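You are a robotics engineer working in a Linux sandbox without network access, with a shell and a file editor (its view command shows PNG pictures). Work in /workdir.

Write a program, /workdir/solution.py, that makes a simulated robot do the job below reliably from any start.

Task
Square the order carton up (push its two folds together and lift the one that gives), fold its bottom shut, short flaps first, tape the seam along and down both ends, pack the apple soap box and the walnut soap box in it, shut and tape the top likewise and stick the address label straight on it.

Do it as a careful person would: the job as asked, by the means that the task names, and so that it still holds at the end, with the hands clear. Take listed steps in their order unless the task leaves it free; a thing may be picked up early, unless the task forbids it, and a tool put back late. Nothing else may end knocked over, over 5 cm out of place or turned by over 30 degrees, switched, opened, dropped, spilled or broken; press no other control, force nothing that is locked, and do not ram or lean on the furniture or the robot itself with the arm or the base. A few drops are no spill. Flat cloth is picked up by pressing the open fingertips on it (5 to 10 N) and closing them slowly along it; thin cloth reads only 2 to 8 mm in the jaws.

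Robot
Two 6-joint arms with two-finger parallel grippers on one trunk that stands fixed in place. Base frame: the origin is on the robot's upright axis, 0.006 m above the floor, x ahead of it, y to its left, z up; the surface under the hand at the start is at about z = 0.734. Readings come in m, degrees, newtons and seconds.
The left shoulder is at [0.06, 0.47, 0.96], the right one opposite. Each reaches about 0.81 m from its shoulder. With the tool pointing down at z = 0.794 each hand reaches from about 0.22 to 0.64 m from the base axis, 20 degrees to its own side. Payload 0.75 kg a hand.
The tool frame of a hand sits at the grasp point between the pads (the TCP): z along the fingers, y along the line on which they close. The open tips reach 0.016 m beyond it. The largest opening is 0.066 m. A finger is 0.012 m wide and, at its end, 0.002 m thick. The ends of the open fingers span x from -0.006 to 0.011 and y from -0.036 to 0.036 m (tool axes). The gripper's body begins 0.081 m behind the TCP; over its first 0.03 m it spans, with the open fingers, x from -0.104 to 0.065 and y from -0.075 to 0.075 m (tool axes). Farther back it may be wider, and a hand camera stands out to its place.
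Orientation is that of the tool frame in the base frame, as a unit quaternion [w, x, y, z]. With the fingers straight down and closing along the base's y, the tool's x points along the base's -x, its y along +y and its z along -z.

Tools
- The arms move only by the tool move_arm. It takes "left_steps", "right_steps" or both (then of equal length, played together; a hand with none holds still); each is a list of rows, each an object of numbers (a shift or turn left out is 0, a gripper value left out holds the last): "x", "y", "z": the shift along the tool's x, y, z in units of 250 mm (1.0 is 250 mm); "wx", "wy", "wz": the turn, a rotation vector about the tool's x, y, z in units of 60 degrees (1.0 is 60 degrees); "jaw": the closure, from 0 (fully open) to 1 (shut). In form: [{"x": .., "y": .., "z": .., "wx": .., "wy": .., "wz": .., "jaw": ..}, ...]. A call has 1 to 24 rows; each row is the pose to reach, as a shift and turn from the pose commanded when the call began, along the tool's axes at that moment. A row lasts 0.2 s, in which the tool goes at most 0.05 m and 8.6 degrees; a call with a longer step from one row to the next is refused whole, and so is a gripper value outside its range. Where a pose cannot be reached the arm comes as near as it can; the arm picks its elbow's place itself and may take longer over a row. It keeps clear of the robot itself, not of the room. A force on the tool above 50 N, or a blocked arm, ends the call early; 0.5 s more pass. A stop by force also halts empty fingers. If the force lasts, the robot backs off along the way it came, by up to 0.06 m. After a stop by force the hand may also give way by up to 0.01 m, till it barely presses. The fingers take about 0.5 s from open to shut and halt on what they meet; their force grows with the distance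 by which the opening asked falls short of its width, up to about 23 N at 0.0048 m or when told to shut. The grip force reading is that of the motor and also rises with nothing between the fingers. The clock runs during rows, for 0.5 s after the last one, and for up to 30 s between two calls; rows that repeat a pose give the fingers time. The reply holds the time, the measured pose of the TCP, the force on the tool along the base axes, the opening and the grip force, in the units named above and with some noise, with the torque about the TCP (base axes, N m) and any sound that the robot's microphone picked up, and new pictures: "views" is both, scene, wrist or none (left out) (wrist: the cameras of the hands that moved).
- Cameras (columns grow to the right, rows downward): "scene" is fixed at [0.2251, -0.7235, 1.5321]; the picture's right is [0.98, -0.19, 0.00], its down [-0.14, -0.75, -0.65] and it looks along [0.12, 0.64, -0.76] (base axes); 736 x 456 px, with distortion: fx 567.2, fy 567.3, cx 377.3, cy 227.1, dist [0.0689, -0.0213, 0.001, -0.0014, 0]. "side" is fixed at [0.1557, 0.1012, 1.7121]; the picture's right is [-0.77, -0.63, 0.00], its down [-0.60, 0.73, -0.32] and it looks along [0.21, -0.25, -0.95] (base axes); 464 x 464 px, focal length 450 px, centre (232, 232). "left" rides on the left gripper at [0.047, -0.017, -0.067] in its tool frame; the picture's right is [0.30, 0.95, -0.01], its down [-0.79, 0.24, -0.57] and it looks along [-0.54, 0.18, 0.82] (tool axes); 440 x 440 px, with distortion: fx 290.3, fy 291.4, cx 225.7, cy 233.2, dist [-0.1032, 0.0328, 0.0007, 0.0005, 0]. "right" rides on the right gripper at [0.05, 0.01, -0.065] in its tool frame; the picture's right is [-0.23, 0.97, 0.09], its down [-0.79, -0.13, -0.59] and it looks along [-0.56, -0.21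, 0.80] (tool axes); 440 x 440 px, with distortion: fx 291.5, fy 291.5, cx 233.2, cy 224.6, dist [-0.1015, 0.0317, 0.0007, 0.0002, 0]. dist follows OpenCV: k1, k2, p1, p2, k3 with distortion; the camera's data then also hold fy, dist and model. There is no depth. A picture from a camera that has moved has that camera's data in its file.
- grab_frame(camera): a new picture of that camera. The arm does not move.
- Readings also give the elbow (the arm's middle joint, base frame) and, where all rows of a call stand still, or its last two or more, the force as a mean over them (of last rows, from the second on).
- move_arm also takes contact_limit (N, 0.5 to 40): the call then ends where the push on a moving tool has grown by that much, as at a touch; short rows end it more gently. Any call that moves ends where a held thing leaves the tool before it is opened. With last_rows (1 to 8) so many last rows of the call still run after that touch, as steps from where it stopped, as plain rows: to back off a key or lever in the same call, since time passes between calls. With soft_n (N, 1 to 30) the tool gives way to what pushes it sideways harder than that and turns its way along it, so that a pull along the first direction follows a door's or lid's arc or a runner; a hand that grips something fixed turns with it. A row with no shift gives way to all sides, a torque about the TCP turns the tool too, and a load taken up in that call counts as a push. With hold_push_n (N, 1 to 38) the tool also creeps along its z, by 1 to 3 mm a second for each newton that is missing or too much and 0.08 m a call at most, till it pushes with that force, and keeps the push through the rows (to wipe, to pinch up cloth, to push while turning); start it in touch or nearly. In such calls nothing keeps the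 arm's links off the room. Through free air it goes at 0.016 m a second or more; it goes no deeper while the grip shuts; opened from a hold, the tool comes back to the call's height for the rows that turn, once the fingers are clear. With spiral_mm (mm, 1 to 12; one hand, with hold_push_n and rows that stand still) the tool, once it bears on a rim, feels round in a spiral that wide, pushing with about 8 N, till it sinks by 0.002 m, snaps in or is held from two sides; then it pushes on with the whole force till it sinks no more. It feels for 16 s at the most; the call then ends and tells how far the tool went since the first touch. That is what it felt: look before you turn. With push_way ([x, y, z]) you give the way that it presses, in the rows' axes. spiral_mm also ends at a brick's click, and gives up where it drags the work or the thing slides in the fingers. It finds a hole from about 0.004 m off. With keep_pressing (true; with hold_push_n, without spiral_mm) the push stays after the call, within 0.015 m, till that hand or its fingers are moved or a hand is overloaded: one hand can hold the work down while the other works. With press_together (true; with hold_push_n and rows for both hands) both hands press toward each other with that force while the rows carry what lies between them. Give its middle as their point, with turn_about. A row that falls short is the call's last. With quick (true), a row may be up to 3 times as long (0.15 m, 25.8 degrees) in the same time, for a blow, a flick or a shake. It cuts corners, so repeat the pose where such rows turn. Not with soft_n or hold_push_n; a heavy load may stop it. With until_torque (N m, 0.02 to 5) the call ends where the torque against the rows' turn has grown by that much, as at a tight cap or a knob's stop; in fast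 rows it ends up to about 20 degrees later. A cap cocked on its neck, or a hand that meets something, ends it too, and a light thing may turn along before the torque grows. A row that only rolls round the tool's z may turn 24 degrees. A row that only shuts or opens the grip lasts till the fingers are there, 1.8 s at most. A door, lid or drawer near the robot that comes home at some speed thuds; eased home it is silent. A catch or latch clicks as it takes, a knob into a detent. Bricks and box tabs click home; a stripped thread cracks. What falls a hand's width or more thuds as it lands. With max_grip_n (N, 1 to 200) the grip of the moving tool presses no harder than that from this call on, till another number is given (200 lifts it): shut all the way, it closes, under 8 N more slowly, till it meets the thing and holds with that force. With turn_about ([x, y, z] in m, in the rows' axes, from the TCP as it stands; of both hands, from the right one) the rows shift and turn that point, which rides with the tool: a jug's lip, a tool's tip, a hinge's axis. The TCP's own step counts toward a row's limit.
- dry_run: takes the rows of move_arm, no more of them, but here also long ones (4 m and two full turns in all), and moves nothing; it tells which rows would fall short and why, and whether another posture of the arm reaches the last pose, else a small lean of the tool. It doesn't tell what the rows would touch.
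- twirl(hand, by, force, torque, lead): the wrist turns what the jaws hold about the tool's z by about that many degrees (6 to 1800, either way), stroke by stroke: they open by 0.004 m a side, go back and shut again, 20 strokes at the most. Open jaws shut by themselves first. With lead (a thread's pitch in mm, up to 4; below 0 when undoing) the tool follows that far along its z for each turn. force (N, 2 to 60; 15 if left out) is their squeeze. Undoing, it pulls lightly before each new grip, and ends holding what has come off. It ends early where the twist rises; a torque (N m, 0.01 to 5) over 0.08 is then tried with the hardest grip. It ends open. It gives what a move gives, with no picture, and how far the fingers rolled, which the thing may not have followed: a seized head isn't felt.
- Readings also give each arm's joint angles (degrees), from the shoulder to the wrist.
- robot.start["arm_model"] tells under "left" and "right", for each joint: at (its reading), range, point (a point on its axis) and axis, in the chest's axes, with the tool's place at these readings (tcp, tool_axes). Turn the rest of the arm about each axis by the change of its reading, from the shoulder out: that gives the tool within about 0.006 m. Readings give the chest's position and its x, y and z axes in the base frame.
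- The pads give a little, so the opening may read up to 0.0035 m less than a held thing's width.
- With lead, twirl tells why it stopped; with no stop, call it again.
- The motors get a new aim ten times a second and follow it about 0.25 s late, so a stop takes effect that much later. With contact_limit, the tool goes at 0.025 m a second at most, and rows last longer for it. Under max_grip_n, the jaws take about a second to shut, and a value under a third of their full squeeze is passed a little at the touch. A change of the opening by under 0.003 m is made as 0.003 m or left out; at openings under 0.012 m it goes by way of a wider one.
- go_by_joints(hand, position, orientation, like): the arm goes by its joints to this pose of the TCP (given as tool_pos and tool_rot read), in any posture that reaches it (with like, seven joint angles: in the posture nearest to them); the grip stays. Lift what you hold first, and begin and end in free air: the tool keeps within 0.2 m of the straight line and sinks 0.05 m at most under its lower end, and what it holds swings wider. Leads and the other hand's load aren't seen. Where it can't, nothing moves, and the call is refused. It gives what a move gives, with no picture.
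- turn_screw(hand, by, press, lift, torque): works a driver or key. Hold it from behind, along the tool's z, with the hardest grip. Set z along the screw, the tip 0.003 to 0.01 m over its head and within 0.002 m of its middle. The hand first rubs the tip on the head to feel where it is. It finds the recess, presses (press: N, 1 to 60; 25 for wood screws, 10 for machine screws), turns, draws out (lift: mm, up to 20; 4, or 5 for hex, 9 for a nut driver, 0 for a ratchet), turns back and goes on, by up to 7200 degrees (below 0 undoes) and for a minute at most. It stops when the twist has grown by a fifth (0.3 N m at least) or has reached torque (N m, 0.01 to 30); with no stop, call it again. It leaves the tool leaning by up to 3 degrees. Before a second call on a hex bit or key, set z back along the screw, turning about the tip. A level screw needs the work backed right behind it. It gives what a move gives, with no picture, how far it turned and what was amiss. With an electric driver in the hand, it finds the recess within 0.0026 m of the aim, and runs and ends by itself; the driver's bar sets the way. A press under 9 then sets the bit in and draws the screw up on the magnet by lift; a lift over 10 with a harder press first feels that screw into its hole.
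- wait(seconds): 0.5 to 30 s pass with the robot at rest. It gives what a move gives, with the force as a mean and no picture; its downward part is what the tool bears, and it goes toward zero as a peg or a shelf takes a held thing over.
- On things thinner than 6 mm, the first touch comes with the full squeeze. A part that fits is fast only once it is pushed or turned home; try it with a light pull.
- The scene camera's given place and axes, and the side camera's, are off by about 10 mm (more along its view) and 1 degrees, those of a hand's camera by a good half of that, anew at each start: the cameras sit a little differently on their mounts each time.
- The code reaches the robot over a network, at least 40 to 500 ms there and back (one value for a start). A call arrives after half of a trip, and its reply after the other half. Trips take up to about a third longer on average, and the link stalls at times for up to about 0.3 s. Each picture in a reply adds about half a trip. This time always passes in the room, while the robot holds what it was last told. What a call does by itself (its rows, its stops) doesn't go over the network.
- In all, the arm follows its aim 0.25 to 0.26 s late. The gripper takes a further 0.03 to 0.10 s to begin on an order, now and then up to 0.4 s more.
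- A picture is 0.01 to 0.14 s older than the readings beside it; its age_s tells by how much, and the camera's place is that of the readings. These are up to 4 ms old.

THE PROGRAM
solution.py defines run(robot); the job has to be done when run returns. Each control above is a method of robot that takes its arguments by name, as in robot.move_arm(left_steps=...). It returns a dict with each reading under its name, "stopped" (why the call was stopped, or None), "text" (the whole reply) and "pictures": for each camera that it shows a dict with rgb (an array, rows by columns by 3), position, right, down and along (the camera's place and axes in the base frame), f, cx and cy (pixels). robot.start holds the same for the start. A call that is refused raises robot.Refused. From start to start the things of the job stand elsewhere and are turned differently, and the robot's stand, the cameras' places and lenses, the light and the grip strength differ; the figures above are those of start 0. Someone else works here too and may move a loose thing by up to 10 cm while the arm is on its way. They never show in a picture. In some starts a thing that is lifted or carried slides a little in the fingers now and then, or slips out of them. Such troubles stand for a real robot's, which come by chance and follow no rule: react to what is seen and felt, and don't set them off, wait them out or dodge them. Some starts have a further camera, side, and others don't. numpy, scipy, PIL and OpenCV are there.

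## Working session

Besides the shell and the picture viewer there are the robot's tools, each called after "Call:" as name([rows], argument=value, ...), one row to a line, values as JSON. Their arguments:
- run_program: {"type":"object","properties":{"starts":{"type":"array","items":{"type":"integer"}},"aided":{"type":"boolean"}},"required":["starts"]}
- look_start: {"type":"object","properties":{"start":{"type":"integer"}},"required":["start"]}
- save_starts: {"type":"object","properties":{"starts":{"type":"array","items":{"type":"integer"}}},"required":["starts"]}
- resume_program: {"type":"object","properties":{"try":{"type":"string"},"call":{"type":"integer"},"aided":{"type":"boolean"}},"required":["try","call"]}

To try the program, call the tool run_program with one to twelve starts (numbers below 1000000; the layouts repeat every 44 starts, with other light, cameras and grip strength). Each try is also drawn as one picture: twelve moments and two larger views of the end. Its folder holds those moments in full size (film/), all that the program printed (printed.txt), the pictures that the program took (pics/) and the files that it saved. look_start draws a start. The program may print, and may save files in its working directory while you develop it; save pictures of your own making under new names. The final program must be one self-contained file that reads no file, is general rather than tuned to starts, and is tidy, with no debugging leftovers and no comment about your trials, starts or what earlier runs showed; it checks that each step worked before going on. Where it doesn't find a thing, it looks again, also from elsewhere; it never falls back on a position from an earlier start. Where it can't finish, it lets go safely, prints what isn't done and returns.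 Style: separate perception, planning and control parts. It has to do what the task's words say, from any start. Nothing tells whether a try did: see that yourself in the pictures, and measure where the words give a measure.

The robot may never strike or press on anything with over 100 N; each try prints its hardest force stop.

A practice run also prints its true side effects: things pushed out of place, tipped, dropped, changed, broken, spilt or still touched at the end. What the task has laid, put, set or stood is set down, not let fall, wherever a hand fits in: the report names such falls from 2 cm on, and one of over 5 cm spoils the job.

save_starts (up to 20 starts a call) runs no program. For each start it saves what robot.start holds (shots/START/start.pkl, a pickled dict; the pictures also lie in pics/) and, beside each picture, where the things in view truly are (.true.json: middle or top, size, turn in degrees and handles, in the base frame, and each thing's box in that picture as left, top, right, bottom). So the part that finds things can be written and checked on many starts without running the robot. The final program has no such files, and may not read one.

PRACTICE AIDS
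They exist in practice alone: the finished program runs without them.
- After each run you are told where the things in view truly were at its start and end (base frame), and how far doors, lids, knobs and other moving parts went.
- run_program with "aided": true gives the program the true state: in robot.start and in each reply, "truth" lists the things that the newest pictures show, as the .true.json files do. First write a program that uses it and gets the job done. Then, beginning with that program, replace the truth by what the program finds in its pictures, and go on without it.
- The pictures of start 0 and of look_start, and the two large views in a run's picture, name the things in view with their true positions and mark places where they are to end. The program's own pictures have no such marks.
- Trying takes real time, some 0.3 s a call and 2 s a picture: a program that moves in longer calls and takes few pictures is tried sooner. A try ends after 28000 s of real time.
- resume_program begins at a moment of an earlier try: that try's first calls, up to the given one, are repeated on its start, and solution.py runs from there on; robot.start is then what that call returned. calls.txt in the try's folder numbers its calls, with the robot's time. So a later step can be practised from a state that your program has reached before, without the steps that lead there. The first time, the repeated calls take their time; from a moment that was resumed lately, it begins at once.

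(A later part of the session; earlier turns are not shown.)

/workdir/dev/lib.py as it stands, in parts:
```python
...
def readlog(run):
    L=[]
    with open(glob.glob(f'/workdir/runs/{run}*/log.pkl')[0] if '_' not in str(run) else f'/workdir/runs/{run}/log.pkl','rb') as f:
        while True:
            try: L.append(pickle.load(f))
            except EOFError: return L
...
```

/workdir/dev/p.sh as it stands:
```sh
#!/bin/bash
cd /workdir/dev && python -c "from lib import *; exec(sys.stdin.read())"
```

```bash
cd /workdir && cat src/20_robot.py src/70_control.py && sed -n 1,130p src/85_steps.py
```

```text
# ======================================================================================
# The robot's model
# ======================================================================================

HANDS = ("left", "right")
OTHER = {"left": "right", "right": "left"}
LIMITS = np.radians([[-175, 175], [-104, 70], [2, 178], [-175, 175], [-105, 126], [-175, 175]])
STIFFNESS = np.array([68.0, 220, 200, 30, 50, 6])  # N m / rad
FLEX = 0.15  # the joints give by so much more than their readings show
UPPER_ARM, FOREARM, HAND_LENGTH = np.array([0.06, 0, 0.3]), 0.3, 0.2
TIP = 0.0145  # how far the fingertips reach beyond the TCP
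OPEN = 0.066

LINK_BOXES = (Boxes.spanning((-0.02, 0.02, -0.045, 0.045, 0.08, 0.31), (0, 0.085, -0.055, 0.055, 0.275, 0.325)),
              Boxes.spanning((-0.022, 0.022, -0.05, 0.05, -0.02, 0.07), (-0.022, 0.022, -0.022, 0.022, 0.07, 0.2)),
              Boxes.spanning((-0.038, 0.02, -0.032, 0.032, -0.1, 0.018)),
              Boxes.spanning((-0.038, 0.02, -0.026, 0.026, 0, 0.07)))
HAND_BOXES = Boxes.spanning((-0.037, 0.017, -0.018, 0.018, -0.145, -0.1),  # motor
                            (-0.017, 0.024, -0.075, 0.075, -0.107, -0.081),  # rail
                            (-0.114, -0.062, -0.022, 0.022, -0.145, -0.1),  # block on the back
                            (-0.07, -0.03, -0.015, 0.015, -0.143, -0.12),  # its bracket
                            (0.024, 0.065, -0.028, 0.028, -0.09, -0.055))  # camera
FINGER_BOXES = Boxes.spanning((-0.03, 0.03, 0.01, 0.036, -0.081, -0.04), (-0.023, 0.023, 0.006, 0.025, -0.04, -0.022),
                              (-0.016, 0.016, 0.003, 0.016, -0.022, -0.004), (-0.009, 0.009, 0, 0.006, -0.004, TIP))
STAND = Boxes.spanning((-0.3, 0.195, -0.58, 0.58, 0.795, 0.835), (-0.3, -0.17, -0.05, 0.05, 0.83, 1.7),
                       (-0.05, 0.14, 0.405, 0.535, 0.83, 0.95), (-0.05, 0.14, -0.535, -0.405, 0.83, 0.95))


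def finger_boxes(gap, tips=True):
    finger = FINGER_BOXES[:4 if tips else 2].at(pose(np.multiply.outer(gap, Y / 2)))
    return finger + finger.at(np.diag([-1.0, -1, 1, 1]))


def finger_wedges(gap):
    """The corners of a snug hull round each finger, in the tool's frame."""
    return np.array([[(x * wide + 0.0015, s * (gap / 2 + y), z) for wide, ys, z in
                      ((0.0055, (-0.002, 0.005), TIP + 0.003), (0.036, (0.005, 0.04), -0.055)) for x in (-1, 1) for y in ys]
                     for s in (-1, 1)])


class Arm:
    """Kinematics of one arm in terms of its joint readings, corrected by what calibration has found."""

    def __init__(self, hand):
        self.hand, self.sign = hand, 1 if hand == "right" else -1
        self.shoulder = np.array([0.06, -0.47 * self.sign, 0.96])
        self.base, self.offsets = pose(self.shoulder), np.zeros(6)

    def links(self, q):
        """Frames of upper arm, forearm, rolled forearm, wrist and tool for joint readings q (..., 6)."""
        q = q + self.offsets
        waist = spin(2, self.sign * q[..., 0])
        upper, fore = waist @ spin(1, q[..., 1]), waist @ spin(1, q[..., 1] + q[..., 2])
        elbow = upper @ UPPER_ARM
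        wrist = elbow + FOREARM * fore[..., 2]
        rolled = fore @ spin(2, self.sign * q[..., 3])
        bent = rolled @ spin(1, q[..., 4])
        tool = bent @ spin(2, self.sign * q[..., 5])
        places = np.stack([0 * elbow, elbow, wrist, wrist, wrist + HAND_LENGTH * tool[..., 2]], -2)
        return self.base @ pose(places, np.stack([upper, fore, rolled, bent, tool], -3))

    def forward(self, q):
        return self.links(q)[..., 4, :, :]

    def backward(self, T, flipped=False):
        """Joint readings for tool poses T (..., 4, 4), with the wrist bent one way or the other; NaN out of reach."""
        T = inverse(self.base) @ T
        s, g, R = self.sign, -1 if flipped else 1, T[..., :3, :3]
        d = T[..., :3, 3] - HAND_LENGTH * R[..., 2]
        waist, out, upper = np.arctan2(d[..., 1], d[..., 0]), np.hypot(d[..., 0], d[..., 1]), np.linalg.norm(UPPER_ARM)
        c = (out ** 2 + d[..., 2] ** 2 - upper ** 2 - FOREARM ** 2) / (2 * upper * FOREARM)
        elbow = np.arccos(np.where(abs(c) <= 1, c, np.nan))
        slope = np.arctan2(out, d[..., 2]) - np.arctan2(FOREARM * np.sin(elbow), upper + FOREARM * c)
        shoulder = slope - np.arctan2(UPPER_ARM[0], UPPER_ARM[2])
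        M = np.swapaxes(spin(2, waist) @ spin(1, slope + elbow), -1, -2) @ R
        wrist = (s * np.arctan2(g * M[..., 1, 2], g * M[..., 0, 2]), g * np.arccos(np.clip(M[..., 2, 2], -1, 1)),
                 s * np.arctan2(g * M[..., 2, 1], -g * M[..., 2, 0]))
        return np.stack([s * waist, shoulder, slope + elbow - shoulder, *wrist], -1) - self.offsets

    def give(self, q, force, at=(0, 0, TIP)):
        """How far the soft joints give under a force (base axes) on a point of the tool."""
        F = self.links(q)
        point = F[..., 4, :3, :] @ [*at, 1]
        directions = np.stack([np.broadcast_to(self.sign * UP, point.shape), F[..., 0, :3, 1], F[..., 0, :3, 1],
                               self.sign * F[..., 1, :3, 2], F[..., 2, :3, 1], self.sign * F[..., 4, :3, 2]], -2)
        levers = point[..., None, :] - F[..., :3, 3][..., [0, 0, 1, 2, 2, 2], :]
        return (np.cross(levers, np.asarray(force, float)[..., None, :]) * directions).sum(-1) / STIFFNESS

    def lag(self, q, sense):
        """How far the joints come to rest from their command, when they last moved in this sense (-1 to 1)."""
        out = (self.links(q)[[1, 2, 4], :3, 3] - self.shoulder) @ heading(self.sign * np.degrees(q[0]))
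        shoulder, elbow = out @ [8.4, 9.3, 3.5], out @ [-12.8, 9.3, 3.5]  # moments of the arm's weight
        friction = np.array([0.15, 0.25 + 0.07 * abs(shoulder), 0.2 + 0.08 * abs(elbow), 0.4, 0.3, 0.3])
        return np.radians([0, 0.16 * shoulder, 0.085 * elbow, 0, 0, 0] - sense * friction)

    def boxes(self, q, gap, tips=True, load=Boxes()):
        """The arm as boxes; load is what it carries, in the tool's frame."""
        F = self.links(q)
        boxes = (HAND_BOXES + finger_boxes(gap, tips) + load).at(F[..., 4, :, :])
        for i, link in enumerate(LINK_BOXES):
            boxes = boxes + link.at(F[..., i, :, :])
        return boxes


# ======================================================================================
# Control
# ======================================================================================

ROW_NAMES, ROW_UNITS = ("x", "y", "z", "wx", "wy", "wz"), np.repeat([0.25, np.pi / 3], 3)


class Arms:
    """Moves the arms along planned paths, making up for the friction and softness of their joints."""

    stuck = ()  # hands and the postures in which their motions have failed

    def __init__(self, robot, models):
        self.robot, self.reading, self.models = robot, robot.start, models
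        self.aim = {hand: self.read_pose(hand) for hand in HANDS}  # the pose last commanded
        self.goal = {hand: self.joints(hand) for hand in HANDS}  # the posture that it should bring about
        self.gap = dict.fromkeys(HANDS, OPEN)
        self.force = dict.fromkeys(HANDS, np.zeros(3))
        self.load = dict.fromkeys(HANDS, Boxes())  # what is carried, in the tool's frame, from its heavy middle to its working end
        self.weight = dict.fromkeys(HANDS, 0.0)
        self.sense = dict.fromkeys(HANDS, np.zeros(6))  # which way each joint last moved
        self.trim = dict.fromkeys(HANDS, np.zeros((2, 6)))  # the lag beyond the model's, for either sense
        self.heard = ""

    def read_pose(self, hand):
        return pose(self.reading[hand + "_tool_pos"], Rotation.from_quat(np.roll(self.reading[hand + "_tool_rot"], -1)).as_matrix())

    def joints(self, hand):
        return np.radians(np.delete(self.reading[hand + "_joint angles"], 2))

    def opening(self, hand):
        return self.reading[hand + "_finger_gap"]

    def flipped(self, hand):
        """Is the wrist bent backward?"""
        return (self.goal[hand] + self.models[hand].offsets)[4] < 0

    def give(self, hand, q, force):
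        """How far the joints give when the hand bears its load and pushes with this force."""
        if not len(self.load[hand].half):
            return self.models[hand].give(q, force)
        middle, end = self.load[hand].T[[0, -1], :3, 3]
        return self.models[hand].give(q, self.weight[hand] * UP, middle) + self.models[hand].give(q, force, end)

    def posture(self, hand):
        """The joint readings, less what the joints give unseen under load."""
        return self.joints(hand) - FLEX * self.give(hand, self.joints(hand), self.force[hand])

    def pose(self, hand):
        """Where the tool truly is."""
        return self.models[hand].forward(self.posture(hand))

    def target(self, hand):
        """Where the tool is meant to be."""
        return self.models[hand].forward(self.goal[hand])

    def spread(self, dimensions=3):
        """How much farther apart the hands are than they are meant to be, in space or seen from above."""
        return np.subtract(*(np.linalg.norm((T("left") - T("right"))[:dimensions, 3]) for T in (self.pose, self.target)))

    def boxes(self, hand):
        return self.models[hand].boxes(self.joints(hand), self.opening(hand), load=self.load[hand])

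    def free(self, hand):
        return not len(self.load[hand].half) and not self.force[hand].any()

    def astray(self, hand):
        """Is the arm far from the posture that is meant?"""
        return effort(self.pose(hand), self.target(hand), 0.09, 25) > 1 or self.joints(hand)[4] * self.goal[hand][4] < -0.02

    def restate(self, hand):
        """Command the aim outright, if the robot will have it, so that the rows that follow count from a known pose."""
        T, like = self.aim[hand], np.insert(np.degrees(self.goal[hand]), 2, 0)
        try:
            self.reading = self.robot.go_by_joints(hand=hand, position=T[:3, 3].tolist(), like=like.tolist(),
                                                   orientation=np.roll(Rotation.from_matrix(T[:3, :3]).as_quat(), 1).tolist())
        except self.robot.Refused:
            return False
        return True

    def command(self, hand, q, force, sense):
        """The pose to command so that the arm takes the posture q while the fingertips push with the force."""
        model = self.models[hand]
        trim = (self.trim[hand] * (1 + np.outer([-1, 1], sense))).sum(0) / 2
        q = np.clip(q + (1 + FLEX) * self.give(hand, q, force) - model.lag(q, sense) - trim, *(LIMITS + [0.01, -0.01]).T)
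        return Arm(hand).forward(np.maximum(q, [-9, -9, 0.36, -9, -9, -9]))

    def follow(self, tracks, **options):
        """Play a track of (posture, opening, force) for each of the given hands."""
        hands, rows = list(tracks), []
        last = [(self.aim[hand], self.goal[hand], self.sense[hand]) for hand in hands]
        for states in zip(*tracks.values()):
            senses = [np.clip(sense + (q - goal) / 0.003, -1, 1) for (q, _, _), (_, goal, sense) in zip(states, last)]
            aims = np.array([self.command(hand, q, force, sense) for hand, (q, _, force), sense in zip(hands, states, senses)])
            rows.append((aims, states, senses))
            last = [(aim, q, sense) for aim, (q, _, _), sense in zip(aims, states, senses)]
        while rows:
            before = [np.array([self.aim[hand] for hand in hands])] + [row[0] for row in rows]
            rows = [(aims, *row[1:]) for start, row in zip(before, rows) for aims in steps(start, row[0], 0.049, 8.5)]
            rows = rows[self.send(hands, rows[:24], **options):]

    def send(self, hands, rows, **call):
        """One call of move_arm; gives how many of the rows were played."""
        for k, hand in enumerate(hands):
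            moves = twist(inverse(self.aim[hand]) @ np.array([aims[k] for aims, _, _ in rows])) / ROW_UNITS
            call[hand + "_steps"] = [dict(zip(ROW_NAMES, move), jaw=float(np.clip(1 - states[k][1] / OPEN, 0, 1)))
                                     for move, (_, states, _) in zip(moves.tolist(), rows)]
        self.reading = self.robot.move_arm(**call)
        self.heard += str(self.reading.get("heard"))
        stopped, cut_short = self.reading["stopped"], re.search(r"(?:stopped in|the arm can:) row (\d+)", self.reading["text"])
        played = min(max(int(cut_short.group(1)), 1), len(rows)) if cut_short else len(rows)
        for hand, aim, state, sense in zip(hands, *rows[played - 1]):
            self.aim[hand], self.sense[hand] = self.read_pose(hand) if stopped else aim, sense
            self.goal[hand], self.gap[hand], self.force[hand] = state
        if stopped:
            trouble = stopped if "left the tool" not in stopped or any(len(self.load[hand].half) for hand in hands) else None
        elif cut_short:  # where the wrist is straight, rows can get stuck, but the joints can go on
            D("! short", [self.goal[hand][4] for hand in hands])  #D
            passed = any(abs(self.goal[hand][4]) < 0.3 for hand in hands) and all(self.restate(hand) for hand in hands)
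            trouble = None if passed else "a pose is out of reach"
        else:
            trouble = "an arm is not where it should be" if any(self.astray(hand) for hand in hands) else None
        if trouble:
            for hand in hands:
                self.stuck += ((hand, self.joints(hand)),) * ("left the tool" not in trouble)
                self.aim[hand], self.goal[hand], self.force[hand] = self.read_pose(hand), self.joints(hand), np.zeros(3)
            raise Trouble(trouble)
        return played - bool(stopped)

    def travel(self, hand, path, gap, speed=1.0):
        """Go along a path in joint space, starting and ending softly."""
        T = Arm(hand).forward(path)
        work = np.maximum(effort(T[:-1], T[1:], 0.044, 7.7), np.degrees(abs(np.diff(path, axis=0))).max(1) / 12) / speed
        count = int(work.sum()) + 3
        pace = np.minimum(np.minimum(np.arange(count) + 1, count - np.arange(count)), 3)
        marks = np.cumsum(pace) / pace.sum() * work.sum()
        rows = np.transpose([np.interp(marks, np.r_[0, np.cumsum(work)], joint) for joint in path.T])
        self.trim[hand] = self.trim[hand] * (count < 5)
        self.follow({hand: [(q, gap if 2 * k >= count - 3 else self.gap[hand], np.zeros(3)) for k, q in enumerate(rows)]})

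    def play(self, motion, *phases, back=False):
        """Play a motion, or some phases of it, from where the hands are."""
        tracks = {hand: [] for hand in motion.hands}
        T, force, gap = (np.array([now(hand) for hand in motion.hands]) for now in (self.target, self.force.get, self.gap.get))
        for key in motion.keys[::-1 if back else 1]:
            if key.phase in phases or not phases:
                way = steps(T, key.T, key.step, key.turn, key.rows)
                for part, poses in zip(np.arange(1, len(way) + 1) / len(way), way):
                    for hand, at, push, opening in zip(motion.hands, poses, force + part * (key.force - force), gap + part * (key.gap - gap)):
                        q = self.models[hand].backward(at, self.flipped(hand))
                        if headroom(q) < -3:
                            raise Trouble(f"the {hand} arm doesn't reach")
                        tracks[hand].append((q, opening, push))
                T, force, gap = key.T, key.force, key.gap
        self.follow(tracks)

    def here(self, hands, **how):
        """A motion that begins where the hands are."""
        hands = (hands,) if isinstance(hands, str) else hands
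        return Motion(hands, *([now(hand) for hand in hands] for now in (self.target, self.gap.get)), force=[self.force[hand] for hand in hands], **how)

    def true_up(self, hands, tolerance=0.0012):
        """In free air: correct the command till the joints read as they should."""
        for _ in range(3):
            astray = [hand for hand in hands if effort(self.pose(hand), self.target(hand), tolerance, 1) > 1]
            for hand in astray:
                off, sense = np.clip(self.posture(hand) - self.goal[hand], -0.07, 0.07), self.sense[hand]
                self.trim[hand] = self.trim[hand] + off * np.clip(1 + 0.6 * np.outer([-1, 1], sense), 0, 1)
                self.sense[hand] = np.where(abs(off) > 0.002, -np.sign(off), sense)
            if astray:
                self.follow({hand: [(self.goal[hand], self.gap[hand], self.force[hand])] for hand in astray})

    def catch_up(self, hands):
        """Aim as much farther on as the table's drag has held the hands back."""
        wanted = np.array([self.target(hand) for hand in hands])
        for _ in range(2):
            self.play(self.here(hands).by((wanted - [self.pose(hand) for hand in hands])[:, :3, 3] * [1, 1, 0], step=0.008))

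    def start(self, motion):
        """From close by, come exactly to where a motion begins."""
        self.play(Motion(motion.hands, motion.keys[0].T, motion.keys[0].gap))
        self.true_up(motion.hands)

    def grip(self, hand, force=200):
        self.follow({hand: [(self.goal[hand], 0.0, self.force[hand])] * 6}, max_grip_n=force)

    def carry(self, hand, load, weight):
        self.load[hand], self.weight[hand] = load, weight

    def release(self, hand, gap=OPEN):
        self.load[hand] = Boxes()
        self.follow({hand: [(self.goal[hand], gap, self.force[hand])] * 3}, max_grip_n=200)

    def wait(self, seconds):
        self.reading = self.robot.wait(seconds=seconds)


class Job(Worker):
    """The steps of the job. Each looks, plans, acts and checks what came of it."""

    gun_home = held = None  # where the tape gun lay at first, and how it sits in the hand
    pinch = None  # how the fingers sit on the label
    nudged = False  # the feeder is pushed once at most, so that it stays about where it stood

    def steps(self):
        return [("find the things", self.survey),
                ("make room", self.make_room),
                ("square the carton up", self.square),
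                ("stand it bottom up", self.stand_up),
                ("fold the bottom's short flaps", partial(self.fold, SHORT)),
                ("shut and tape the bottom", self.shut),
                ("turn the carton over", self.turn_over),
                ("pack the apple soap box", partial(self.pack, "apple", -1)),
                ("pack the walnut soap box", partial(self.pack, "walnut", 1)),
                ("fold the top's short flaps", partial(self.fold, SHORT)),
                ("shut and tape the top", self.shut),
                ("lay the label on the carton", self.lay_label),
                ("press the label on", self.press_label),
                ("leave the tape gun as it lay", self.restore_gun)]

    def recover(self):
        """After a step has gone wrong: bring the hands clear, see anew how everything stands, and tidy up."""
        self.let_go()
        if self.planner.table_edge is not None:
            self.things["carton"] = with_flaps_found(self.track("carton"), SHORT + LONG, self.views)
            for name in set(self.things) - {"carton", "leaflet"}:
                if name in Soap.tints and self.things["carton"].below and self.packed(name):
                    del self.things[name]
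                else:
                    self.track(name)
            self.tidy()

    def shift(self, name, plan):
        """Push, drag or carry a thing as planned."""
        self.park(*set(HANDS) - set(plan.hands))
        motion, hand = self.reach(f"move the {name}", name, plan.make, **only(plan.choice)), plan.hands[0]
        if name == "gun":
            self.gun_home = self.gun_home or self.things["gun"]
        self.arms.play(motion, 0)
        self.arms.true_up(plan.hands)
        if plan.make is moving:
            self.take_hold(hand, name)
        self.arms.play(motion, 1)
        ST(*plan.hands)  #D
        if plan.make is moving:
            self.arms.release(hand, motion.keys[-1].gap[0])
        else:
            self.arms.catch_up(plan.hands)
            ST(*plan.hands)  #D
        self.arms.play(motion, 2)
        self.track_after(name, motion)

    def tidy(self, *motions):
        """Put the loose things where they are to hand, and out of the way of the work and of these motions."""
        zones = [self.planner.swept(motion) for motion in motions]
        for _ in range(8):
            name, plan = next(((name, plan) for name, plan in tidying_plans(self.planner, zones) if plan), (None, None))
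            if not plan:
                break
            self.shift(name, plan)
        D("astray", [name for name in LOOSE if name in self.things and not well_placed(self.planner, name, self.things[name], zones, 0.01)].__repr__())  #D
        self.park(*HANDS)

    def nudge_feeder(self):
        plan = not self.nudged and nudging_plan(self.planner, self.things["feeder"])
        if plan:
            self.nudged = True
            self.shift("feeder", plan)

    def make_room(self):
        for _ in range(6):
            motions = squaring_plan(self.planner.without(*LOOSE), self.things["carton"])
            D("plan", [m.cost for m in motions], motions[-1].keys[0].work.T[0, :2, 3], azimuth(motions[-1].keys[0].work.T[0, :3, 0]))  #D
            self.tidy(*motions)
            if not self.planner.best(motions[:1], ("carton", *HANDS)):  # something could not be put out of the way
                motions = squaring_plan(self.planner, self.things["carton"])
            if motions[0].make is squaring:
                return self.nudge_feeder()
            self.shift("carton", motions[0])
        raise Trouble("the flat carton doesn't get to where it can be squared up")

    def square(self):
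        raised = 0.0
        for _ in range(6):
            carton = self.things["carton"]
            if carton.corner > 66:
                return
            flat = carton.corner < 10
            if flat and not self.planner.best_on("carton", carton, **SQUARING):
                self.make_room()
            motion = self.reach("square the carton up", "carton", raised=[raised if flat else -0.005], **SQUARING)
            self.arms.play(motion, 0)
            self.arms.true_up(HANDS, 0.0008)
            self.arms.play(motion, 1)
            wider = self.arms.spread()
            D("-- wider", wider); ST(); self.look(); TR()  #D
            raised += 0.002 * np.sign(wider)
            if flat and not -0.009 < wider < 0.013:  # the pad has slid over the carton, or has lifted all of it
                if wider > 0:
                    self.arms.play(motion, 1, back=True)
                self.arms.play(self.arms.here(HANDS).to(force=0, rows=3).by(np.outer([-0.02, 0.02], carton.T[:3, 0]), step=0.007).by(0.05 * UP))
                self.track("carton", *HANDS, corner=10)
                continue
            self.arms.play(motion, 2)
            self.arms.wait(6)
            D("-- over"); ST(); self.look(); TR()  #D
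            self.arms.play(motion, 3)
            self.track_after("carton", motion, corner=80)
            TR(); CK("sq%d" % _)  #D
        raise Trouble("the carton doesn't stay open")

    def turn_carton(self, station, after, way):
        goal = station.find(self.planner, self.things["carton"], after, way)
        motion = self.reach("turn the carton", "carton", goal=[goal], **way)
        for phase in range(4):
            self.arms.play(motion, phase)
            D("  spread", self.arms.spread())  #D
            if self.arms.spread() < -0.02:
                raise Trouble("the carton is not between the hands")
        self.arms.play(motion, 4)
        self.things["carton"] = goal
        self.track("carton", *HANDS)

    def bring(self, station):
        for _ in range(4):
```

```bash
cd /workdir && cat dev/harness.py | head -120; cat runs/108_start126/dbg.txt | cut -c1-260 | tail -40
```

```text
# ---- dev harness ----
import pickle, sys, types, traceback, time, glob, os
np.set_printoptions(precision=3, suppress=True, linewidth=200)
_m = types.ModuleType('sol'); sys.modules['sol'] = _m
for _k, _v in list(globals().items()):
    if isinstance(_v, type) and _v.__module__ == Worker.__module__ or _k == 'Worker': setattr(_m, _k, _v)
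for _v in list(vars(_m).values()):
    if isinstance(_v, type): _v.__module__ = 'sol'
class Proxy:
    def __init__(s, r): s.r = r; s.start = r.start; s.Refused = r.Refused; s.n = 0; s.truth = {}; s.fresh = set(); s.note(r.start); s.job = None; s.log = open('log.pkl', 'wb'); s.nv = 0
    def note(s, r):
        for t in r.get('truth') or []: n = t['name'].replace('order carton ', ''); s.truth[n] = t; s.fresh.add(n)
    def __getattr__(s, name):
        def call(**k):
            s.n += 1; r = getattr(s.r, name)(**k)
            if name != 'grab_frame': s.fresh = set()
            s.note(r); a = s.job.arms
            if name == 'grab_frame':
                c = k['camera']; pic = dict(r['pictures'][c]); pic['rgb'] = cv2.imencode('.png', pic['rgb'], [cv2.IMWRITE_PNG_COMPRESSION, 1])[1]
                e = dict(n=s.n, cam=c, pic=pic, truth=r.get('truth'), read={k: v for k, v in a.reading.items() if k not in ('pictures', 'text', 'truth')}, force=dict(a.force), things={n: (type(t).__name__, vars(t)) for n, t in s.job.things.items()}, cal=s.job.calibration.x, seats=getattr(s.job.calibration, 'seats', None), cams=s.job.calibration.cameras)
            else:
                e = dict(n=s.n, call=name, read={k: v for k, v in r.items() if k not in ('pictures', 'truth')}, hands=[h for h in HANDS if h + '_steps' in k])
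                if r.get('stopped') or r.get('heard'): D('!', r.get('stopped') or '', r.get('heard') or '')
            pickle.dump(e, s.log); s.log.flush()
            return r
        return call
_dbg = None
def D(*a):
    _dbg.write('%d %.0fs ' % (PX.n, PX.job.arms.reading['clock']) + ' '.join(str(np.round(x, 3) if isinstance(x, float) else x) for x in a) + '\n'); _dbg.flush()
def TR(tag=''):
    T = PX.truth; S = sorted(PX.fresh)
    D('  >>', tag, ' '.join(''.join(w[0] for w in n.replace('back', 'K').split()) + '=%.0f' % T[n]['now'] for n in S if abs(T[n].get('now', 0)) > 2 and n not in ('back wall', 'right wall')), *[(n[:8], T[n]['centre'], T[n].get('yaw'), T[n].get('tilt')) for n in SHOW if n in S])
def ST(*hands):
    a = PX.job.arms
    for h in hands or HANDS: D('  ', h[0], a.pose(h)[:3, 3], 'err', ((a.pose(h) - a.target(h))[:3, 3] * 1e3).round(), '%.0fdeg' % effort(a.pose(h), a.target(h), 9, 1), 'F', a.reading[h + '_wrist_force'], 'gap', a.opening(h))
def DRAW(tag, views, *things):
    ims = []
    for v in views:
        im = v.rgb.copy(); im[~v.clear, 2] = im[~v.clear, 2] // 2 + 70; P = np.vstack([t.outline().points[v.sees(t.outline(), t.solids())] for t in things]); u = v.project(P)
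        u = u if len(u) else np.zeros((1, 2)); lo, hi = np.clip(u.min(0) - 25, 0, v.size - 60).astype(int), np.clip(u.max(0) + 25, 60, v.size).astype(int); sc = 500 / (hi - lo).max()
        im = cv2.warpAffine(im, np.array([[sc, 0, -sc * lo[0]], [0, sc, -sc * lo[1]]]), (500, 500), flags=cv2.INTER_CUBIC)
        for p in (u - lo) * sc:
            if abs(p).max() < 3000: cv2.circle(im, tuple((p * 8).astype(int)), 7, (0, 255, 0), -1, cv2.LINE_AA, 3)
        cv2.putText(im, '%d %s' % (PX.n, tag), (3, 15), 0, .5, (255, 255, 255)); ims.append(im)
    cv2.imwrite('d%03d_%s.jpg' % (PX.n, tag), np.hstack(ims)[:, :, ::-1])
TRUE = {'carton': 'order carton', 'feeder': 'label feeder', 'gun': 'red tape gun', 'apple': 'apple soap box', 'walnut': 'walnut soap box', 'label': 'address label'}
def CMP(name, t, views):
    g = PX.truth.get(TRUE.get(name)); o = ''
    if g and (TRUE[name] in PX.fresh or name == 'feeder'):
        C = t.solids().T[[0, 2], :3, 3] if name == 'carton' else [t.place + UP * g['size'][2] / 2]
        o = ('err', min(((c - g['centre']) * 1e3 for c in C), key=np.linalg.norm).round(), '%.1f' % wrap(t.yaw - g['yaw'], 180))
    D('  see', name, {k: round(float(v), 3 if k in 'xytable' else 1) for k, v in vars(t).items() if np.isscalar(v)}, 'agr', [(round(float(a), 2), int(n)) for a, n in (agreement(t, [v]) for v in views)], 'res %.2f' % resemblance(t, views), *o); DRAW(name, views, t)
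def CK(tag):
    j = PX.job; keep = j.robot; j.robot = j.arms.robot = None; views = vars(j).pop('views', None)
    pickle.dump((PX.n, STEP[0], j), open('ck_%s.pkl' % tag, 'wb')); j.robot = j.arms.robot = keep; D('CK', tag)
    if views is not None: j.views = views
SHOW = ['order carton']; STEP = [0]; TRIES = 6
def run(robot):
    global PX, _dbg
    PX = Proxy(robot); _dbg = open('dbg.txt', 'w'); first = 0; t0 = time.process_time()
    if robot.start['clock'] > 0:
        PX.n, first, job = pickle.load(open(RESUME.replace('@', os.getcwd().split('_start')[-1]), 'rb')); job.robot = job.arms.robot = PX
        assert abs(job.arms.reading['clock'] - robot.start['clock']) < 40, (job.arms.reading['clock'], robot.start['clock'])
        if 'left_tool_pos' in robot.start: job.arms.reading = robot.start
    else: job = Job(PX)
    PX.job = job; STEP[0] = first
    try:
        for k, (words, step) in list(enumerate(job.steps()))[first:LAST]:
            STEP[0] = k; D('=====', k, words)
            for attempt in range(TRIES):
                try:
                    if attempt: job.recover(); CK('%dr%d' % (k, attempt))
                    step(); break
                except (Trouble, robot.Refused) as e:
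                    if attempt == TRIES - 1: raise
                    D('TROUBLE', repr(e), [l.name for l in traceback.extract_tb(e.__traceback__)][1:]); print('step', k, repr(e)[:100]); job.look(); TR()
            STEP[0] = k + 1; CK(str(k + 1))
        if 'experiment' in globals(): experiment(job)
    except Exception as e:
        D(traceback.format_exc()); print('FAILED in step', STEP[0], repr(e)[:150])
    import resource; print('clock %.0f calls %d cpu %.0f MB %d' % (job.arms.reading['clock'], PX.n, time.process_time() - t0, resource.getrusage(0).ru_maxrss / 1024))
def STEPWISE(job, motion, *phases, every=1, cams=('scene',)):
    keys = [k for k in motion.keys if k.phase in phases or not phases]
    for i in range(0, len(keys), every):
        m = copy.copy(motion); m.keys = keys[i:i + every]; job.arms.play(m); ST(*motion.hands); [job.view(c) for c in cams]; TR()
93 178s square the carton up {'raised': -0.002, 'along': 0, 'lean': 37, 'swing': 0, 'roll': 1} 1.893
99 187s   see carton {'x': 0.417, 'y': -0.114, 'yaw': -71.6, 'table': 0.749} agr [(0.9, 121), (0.87, 181), (0.71, 22), (0.54, 39)] res 0.99 err [-7. -1.  2.] 0.4
108 197s    l [0.376 0.006 0.764] err [-1. -1.  2.] 0deg F [-6.3, 9.7, 18.9] gap 0.0
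108 197s    r [ 0.495 -0.344  0.782] err [ 0.  1. -0.] 0deg F [-7.7, -0.3, 0.7] gap 0.066
112 197s   >>   ('order ca', [0.424, -0.113, 0.749], -72.0, 0)
112 197s   offset [0.01, 0.01] [-0.2 -0.6 -0.7  0.  -0.   0.2]
113 200s    l [0.376 0.006 0.764] err [-1. -1.  2.] 0deg F [-5.9, 11.3, 18.9] gap 0.0
113 200s    r [ 0.491 -0.329  0.781] err [ 2.  2. -0.] 1deg F [10.6, -3.0, -3.6] gap 0.066
117 200s   >>   ('order ca', [0.421, -0.104, 0.75], -72.0, 0)
117 200s   offset [0.007, 0.023] [ 1.7 -2.3  0.3  0.7  0.1  0.2]
118 202s    l [0.377 0.008 0.762] err [-1.  1.  0.] 0deg F [-10.2, 20.3, 20.5] gap 0.0
118 202s    r [ 0.494 -0.336  0.787] err [ 4. -5.  5.] 2deg F [12.0, -20.5, -1.7] gap 0.066
122 202s   >>  lw=4 ('order ca', [0.422, -0.105, 0.75], -72.0, 0)
122 202s   offset [0.015, 0.071] [ 7.4 -1.5  0.1  3.8  1.   0.4]
123 204s    l [0.376 0.008 0.762] err [-1.  1.  0.] 1deg F [-2.0, 2.9, 5.0] gap 0.0
123 204s    r [ 0.49  -0.337  0.788] err [ 1. -7. -2.] 2deg F [3.3, 0.3, -3.8] gap 0.066
127 204s   >>  lw=4 ('order ca', [0.42, -0.105, 0.749], -73.0, 0)
127 204s   offset [0.015, 0.075] [ 7.6 -2.5  0.1  3.7  1.1  0.8]
128 206s    l [0.376 0.008 0.762] err [-1.  1.  0.] 1deg F [-1.6, 3.0, 4.8] gap 0.0
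128 206s    r [ 0.489 -0.337  0.801] err [ 0. -9. -2.] 2deg F [1.2, -0.8, -5.2] gap 0.066
132 206s   >>  lw=4 ('order ca', [0.42, -0.105, 0.753], -73.0, 2)
132 206s   offset [0.015, 0.077] [ 7.8 -2.6 -0.2  3.8  0.8  0.8]
133 208s    l [0.379 0.009 0.762] err [2. 3. 1.] 0deg F [1.0, -3.1, 0.2] gap 0.0
133 208s    r [ 0.498 -0.352  0.828] err [ 11. -30.   0.] 3deg F [1.2, 0.6, -3.7] gap 0.066
137 208s   >>   ('order ca', [0.42, -0.105, 0.749], -73.0, 0)
137 208s   offset [0.011, 0.069] [ 7.  -2.4 -0.5  3.   0.8  1.3]
```

```bash
cd /workdir && cat dev/calls.py | head -30; dev/p.sh <<'EOF'
for e in readlog('108_start126'):
    if 'call' in e and e['n']>=108:
        r=e['read']; print(e['n'], r['stopped'], r['text'][:700].replace('\n',' | ')); print()
EOF
```

```text
from lib import *
run,a,b=sys.argv[1],int(sys.argv[2]),int(sys.argv[3]); x=None
for e in readlog(run):
    if 'cam' in e: cal=Calibration(e['cams']); cal.adopt(e['cal']); x=1
    elif a<=e['n']<=b and x:
        r=e['read']; print(e['n'],'%.0f'%r['clock'],*[(h[0],cal.arms[h].forward(np.radians(np.delete(r[h+'_joint angles'],2)))[:3,3].round(3).tolist(),r[h+'_wrist_force'],r[h+'_finger_gap']) for h in e['hands'] or HANDS],(r['stopped'] or '')[:60])
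108 None clock: 197.2 | left_tool_pos: [0.3749, 0.0028, 0.7609] | left_tool_rot: [0.1, -0.09, 0.943, -0.304] | left_wrist_force: [-6.3, 9.7, 18.9] | left_ft_torque: [-0.01, 0.19, -0.19] | left_finger_gap: 0.0 | left_gripper_force: 17.4 | left_joint angles: [53.2, 41.9, 0.0, 96.3, 57.0, 9.5, 10.2] | left_elbow: [0.206, 0.2737, 1.1432] | right_tool_pos: [0.5015, -0.3438, 0.7841] | right_tool_rot: [-0.024, -0.137, 0.974, 0.18] | right_wrist_force: [-7.7, -0.3, 0.7] | right_ft_torque: [0.0, -0.18, -0.11] | right_finger_gap: 0.066 | right_gripper_force: 0.0 | right_joint angles: [7.1, 37.9, 0.0, 91.3, 24.9, 56.7, -23.9] | right_elbow: [0.2889, -0.4411, 1.1601] | left joints allow a turn about the tool's z of: [190.0, -170.0] | right joints 

113 None clock: 199.5 | left_tool_pos: [0.375, 0.0025, 0.7612] | left_tool_rot: [0.101, -0.09, 0.943, -0.303] | left_wrist_force: [-5.9, 11.3, 18.9] | left_ft_torque: [-0.06, 0.34, -0.1] | left_finger_gap: 0.0 | left_gripper_force: 17.8 | left_joint angles: [53.3, 41.9, 0.0, 96.1, 55.2, 9.4, 11.8] | left_elbow: [0.206, 0.2737, 1.1432] | right_tool_pos: [0.4967, -0.3275, 0.7837] | right_tool_rot: [-0.022, -0.133, 0.974, 0.184] | right_wrist_force: [10.6, -3.0, -3.6] | right_ft_torque: [-0.12, 0.19, 0.16] | right_finger_gap: 0.066 | right_gripper_force: 0.0 | right_joint angles: [9.0, 37.6, 0.0, 92.1, 26.2, 55.5, -22.6] | right_elbow: [0.2871, -0.434, 1.161] | left joints allow a turn about the tool's z of: [190.0, -170.0] | right joints

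118 None clock: 202.1 | left_tool_pos: [0.3754, 0.0026, 0.761] | left_tool_rot: [0.1, -0.09, 0.943, -0.304] | left_wrist_force: [-10.2, 20.3, 20.5] | left_ft_torque: [0.06, 0.44, -0.34] | left_finger_gap: 0.0 | left_gripper_force: 17.0 | left_joint angles: [53.2, 42.0, 0.0, 96.1, 56.0, 9.6, 11.0] | left_elbow: [0.2069, 0.274, 1.1431] | right_tool_pos: [0.4973, -0.3267, 0.7904] | right_tool_rot: [-0.019, -0.128, 0.973, 0.193] | right_wrist_force: [12.0, -20.5, -1.7] | right_ft_torque: [-0.84, -0.26, 0.28] | right_finger_gap: 0.066 | right_gripper_force: 0.3 | right_joint angles: [8.6, 36.8, 0.0, 92.4, 27.3, 56.0, -22.8] | right_elbow: [0.285, -0.4361, 1.165] | left joints allow a turn about the tool's z of: [190.0, -170.0] | right joint

123 None clock: 204.2 | left_tool_pos: [0.3751, 0.0027, 0.7614] | left_tool_rot: [0.1, -0.093, 0.944, -0.302] | left_wrist_force: [-2.0, 2.9, 5.0] | left_ft_torque: [-0.08, -0.05, 0.03] | left_finger_gap: 0.0 | left_gripper_force: 17.5 | left_joint angles: [53.3, 41.9, 0.0, 96.1, 54.2, 9.6, 13.1] | left_elbow: [0.2061, 0.2741, 1.1439] | right_tool_pos: [0.4934, -0.329, 0.791] | right_tool_rot: [-0.031, -0.126, 0.972, 0.194] | right_wrist_force: [3.3, 0.3, -3.8] | right_ft_torque: [-0.06, -0.2, -0.06] | right_finger_gap: 0.066 | right_gripper_force: 0.1 | right_joint angles: [8.4, 36.8, 0.0, 92.3, 27.1, 57.3, -22.6] | right_elbow: [0.285, -0.4371, 1.165] | left joints allow a turn about the tool's z of: [190.0, -170.0] | right joints al

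128 None clock: 205.9 | left_tool_pos: [0.3751, 0.0027, 0.7614] | left_tool_rot: [0.1, -0.093, 0.944, -0.302] | left_wrist_force: [-1.6, 3.0, 4.8] | left_ft_torque: [-0.06, -0.02, 0.09] | left_finger_gap: 0.0 | left_gripper_force: 17.3 | left_joint angles: [53.3, 41.9, 0.0, 96.1, 54.2, 9.6, 13.1] | left_elbow: [0.2061, 0.2741, 1.1439] | right_tool_pos: [0.4926, -0.3286, 0.8036] | right_tool_rot: [-0.033, -0.126, 0.972, 0.196] | right_wrist_force: [1.2, -0.8, -5.2] | right_ft_torque: [0.0, 0.01, -0.03] | right_finger_gap: 0.066 | right_gripper_force: 0.1 | right_joint angles: [8.4, 35.3, 0.0, 92.2, 26.7, 59.0, -21.7] | right_elbow: [0.2798, -0.438, 1.1701] | left joints allow a turn about the tool's z of: [190.0, -170.0] | right joints 

133 None clock: 208.2 | left_tool_pos: [0.3785, 0.0051, 0.7615] | left_tool_rot: [0.101, -0.092, 0.943, -0.303] | left_wrist_force: [1.0, -3.1, 0.2] | left_ft_torque: [0.0, -0.14, 0.06] | left_finger_gap: 0.0 | left_gripper_force: 17.4 | left_joint angles: [52.8, 41.9, 0.0, 96.2, 55.8, 9.6, 11.1] | left_elbow: [0.2079, 0.275, 1.1438] | right_tool_pos: [0.5025, -0.3476, 0.831] | right_tool_rot: [-0.016, -0.117, 0.976, 0.182] | right_wrist_force: [1.2, 0.6, -3.7] | right_ft_torque: [0.03, -0.13, -0.07] | right_finger_gap: 0.066 | right_gripper_force: 0.1 | right_joint angles: [6.5, 32.1, 0.0, 91.3, 24.2, 60.9, -19.9] | right_elbow: [0.2679, -0.4461, 1.183] | left joints allow a turn about the tool's z of: [190.0, -170.0] | right joints a
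```

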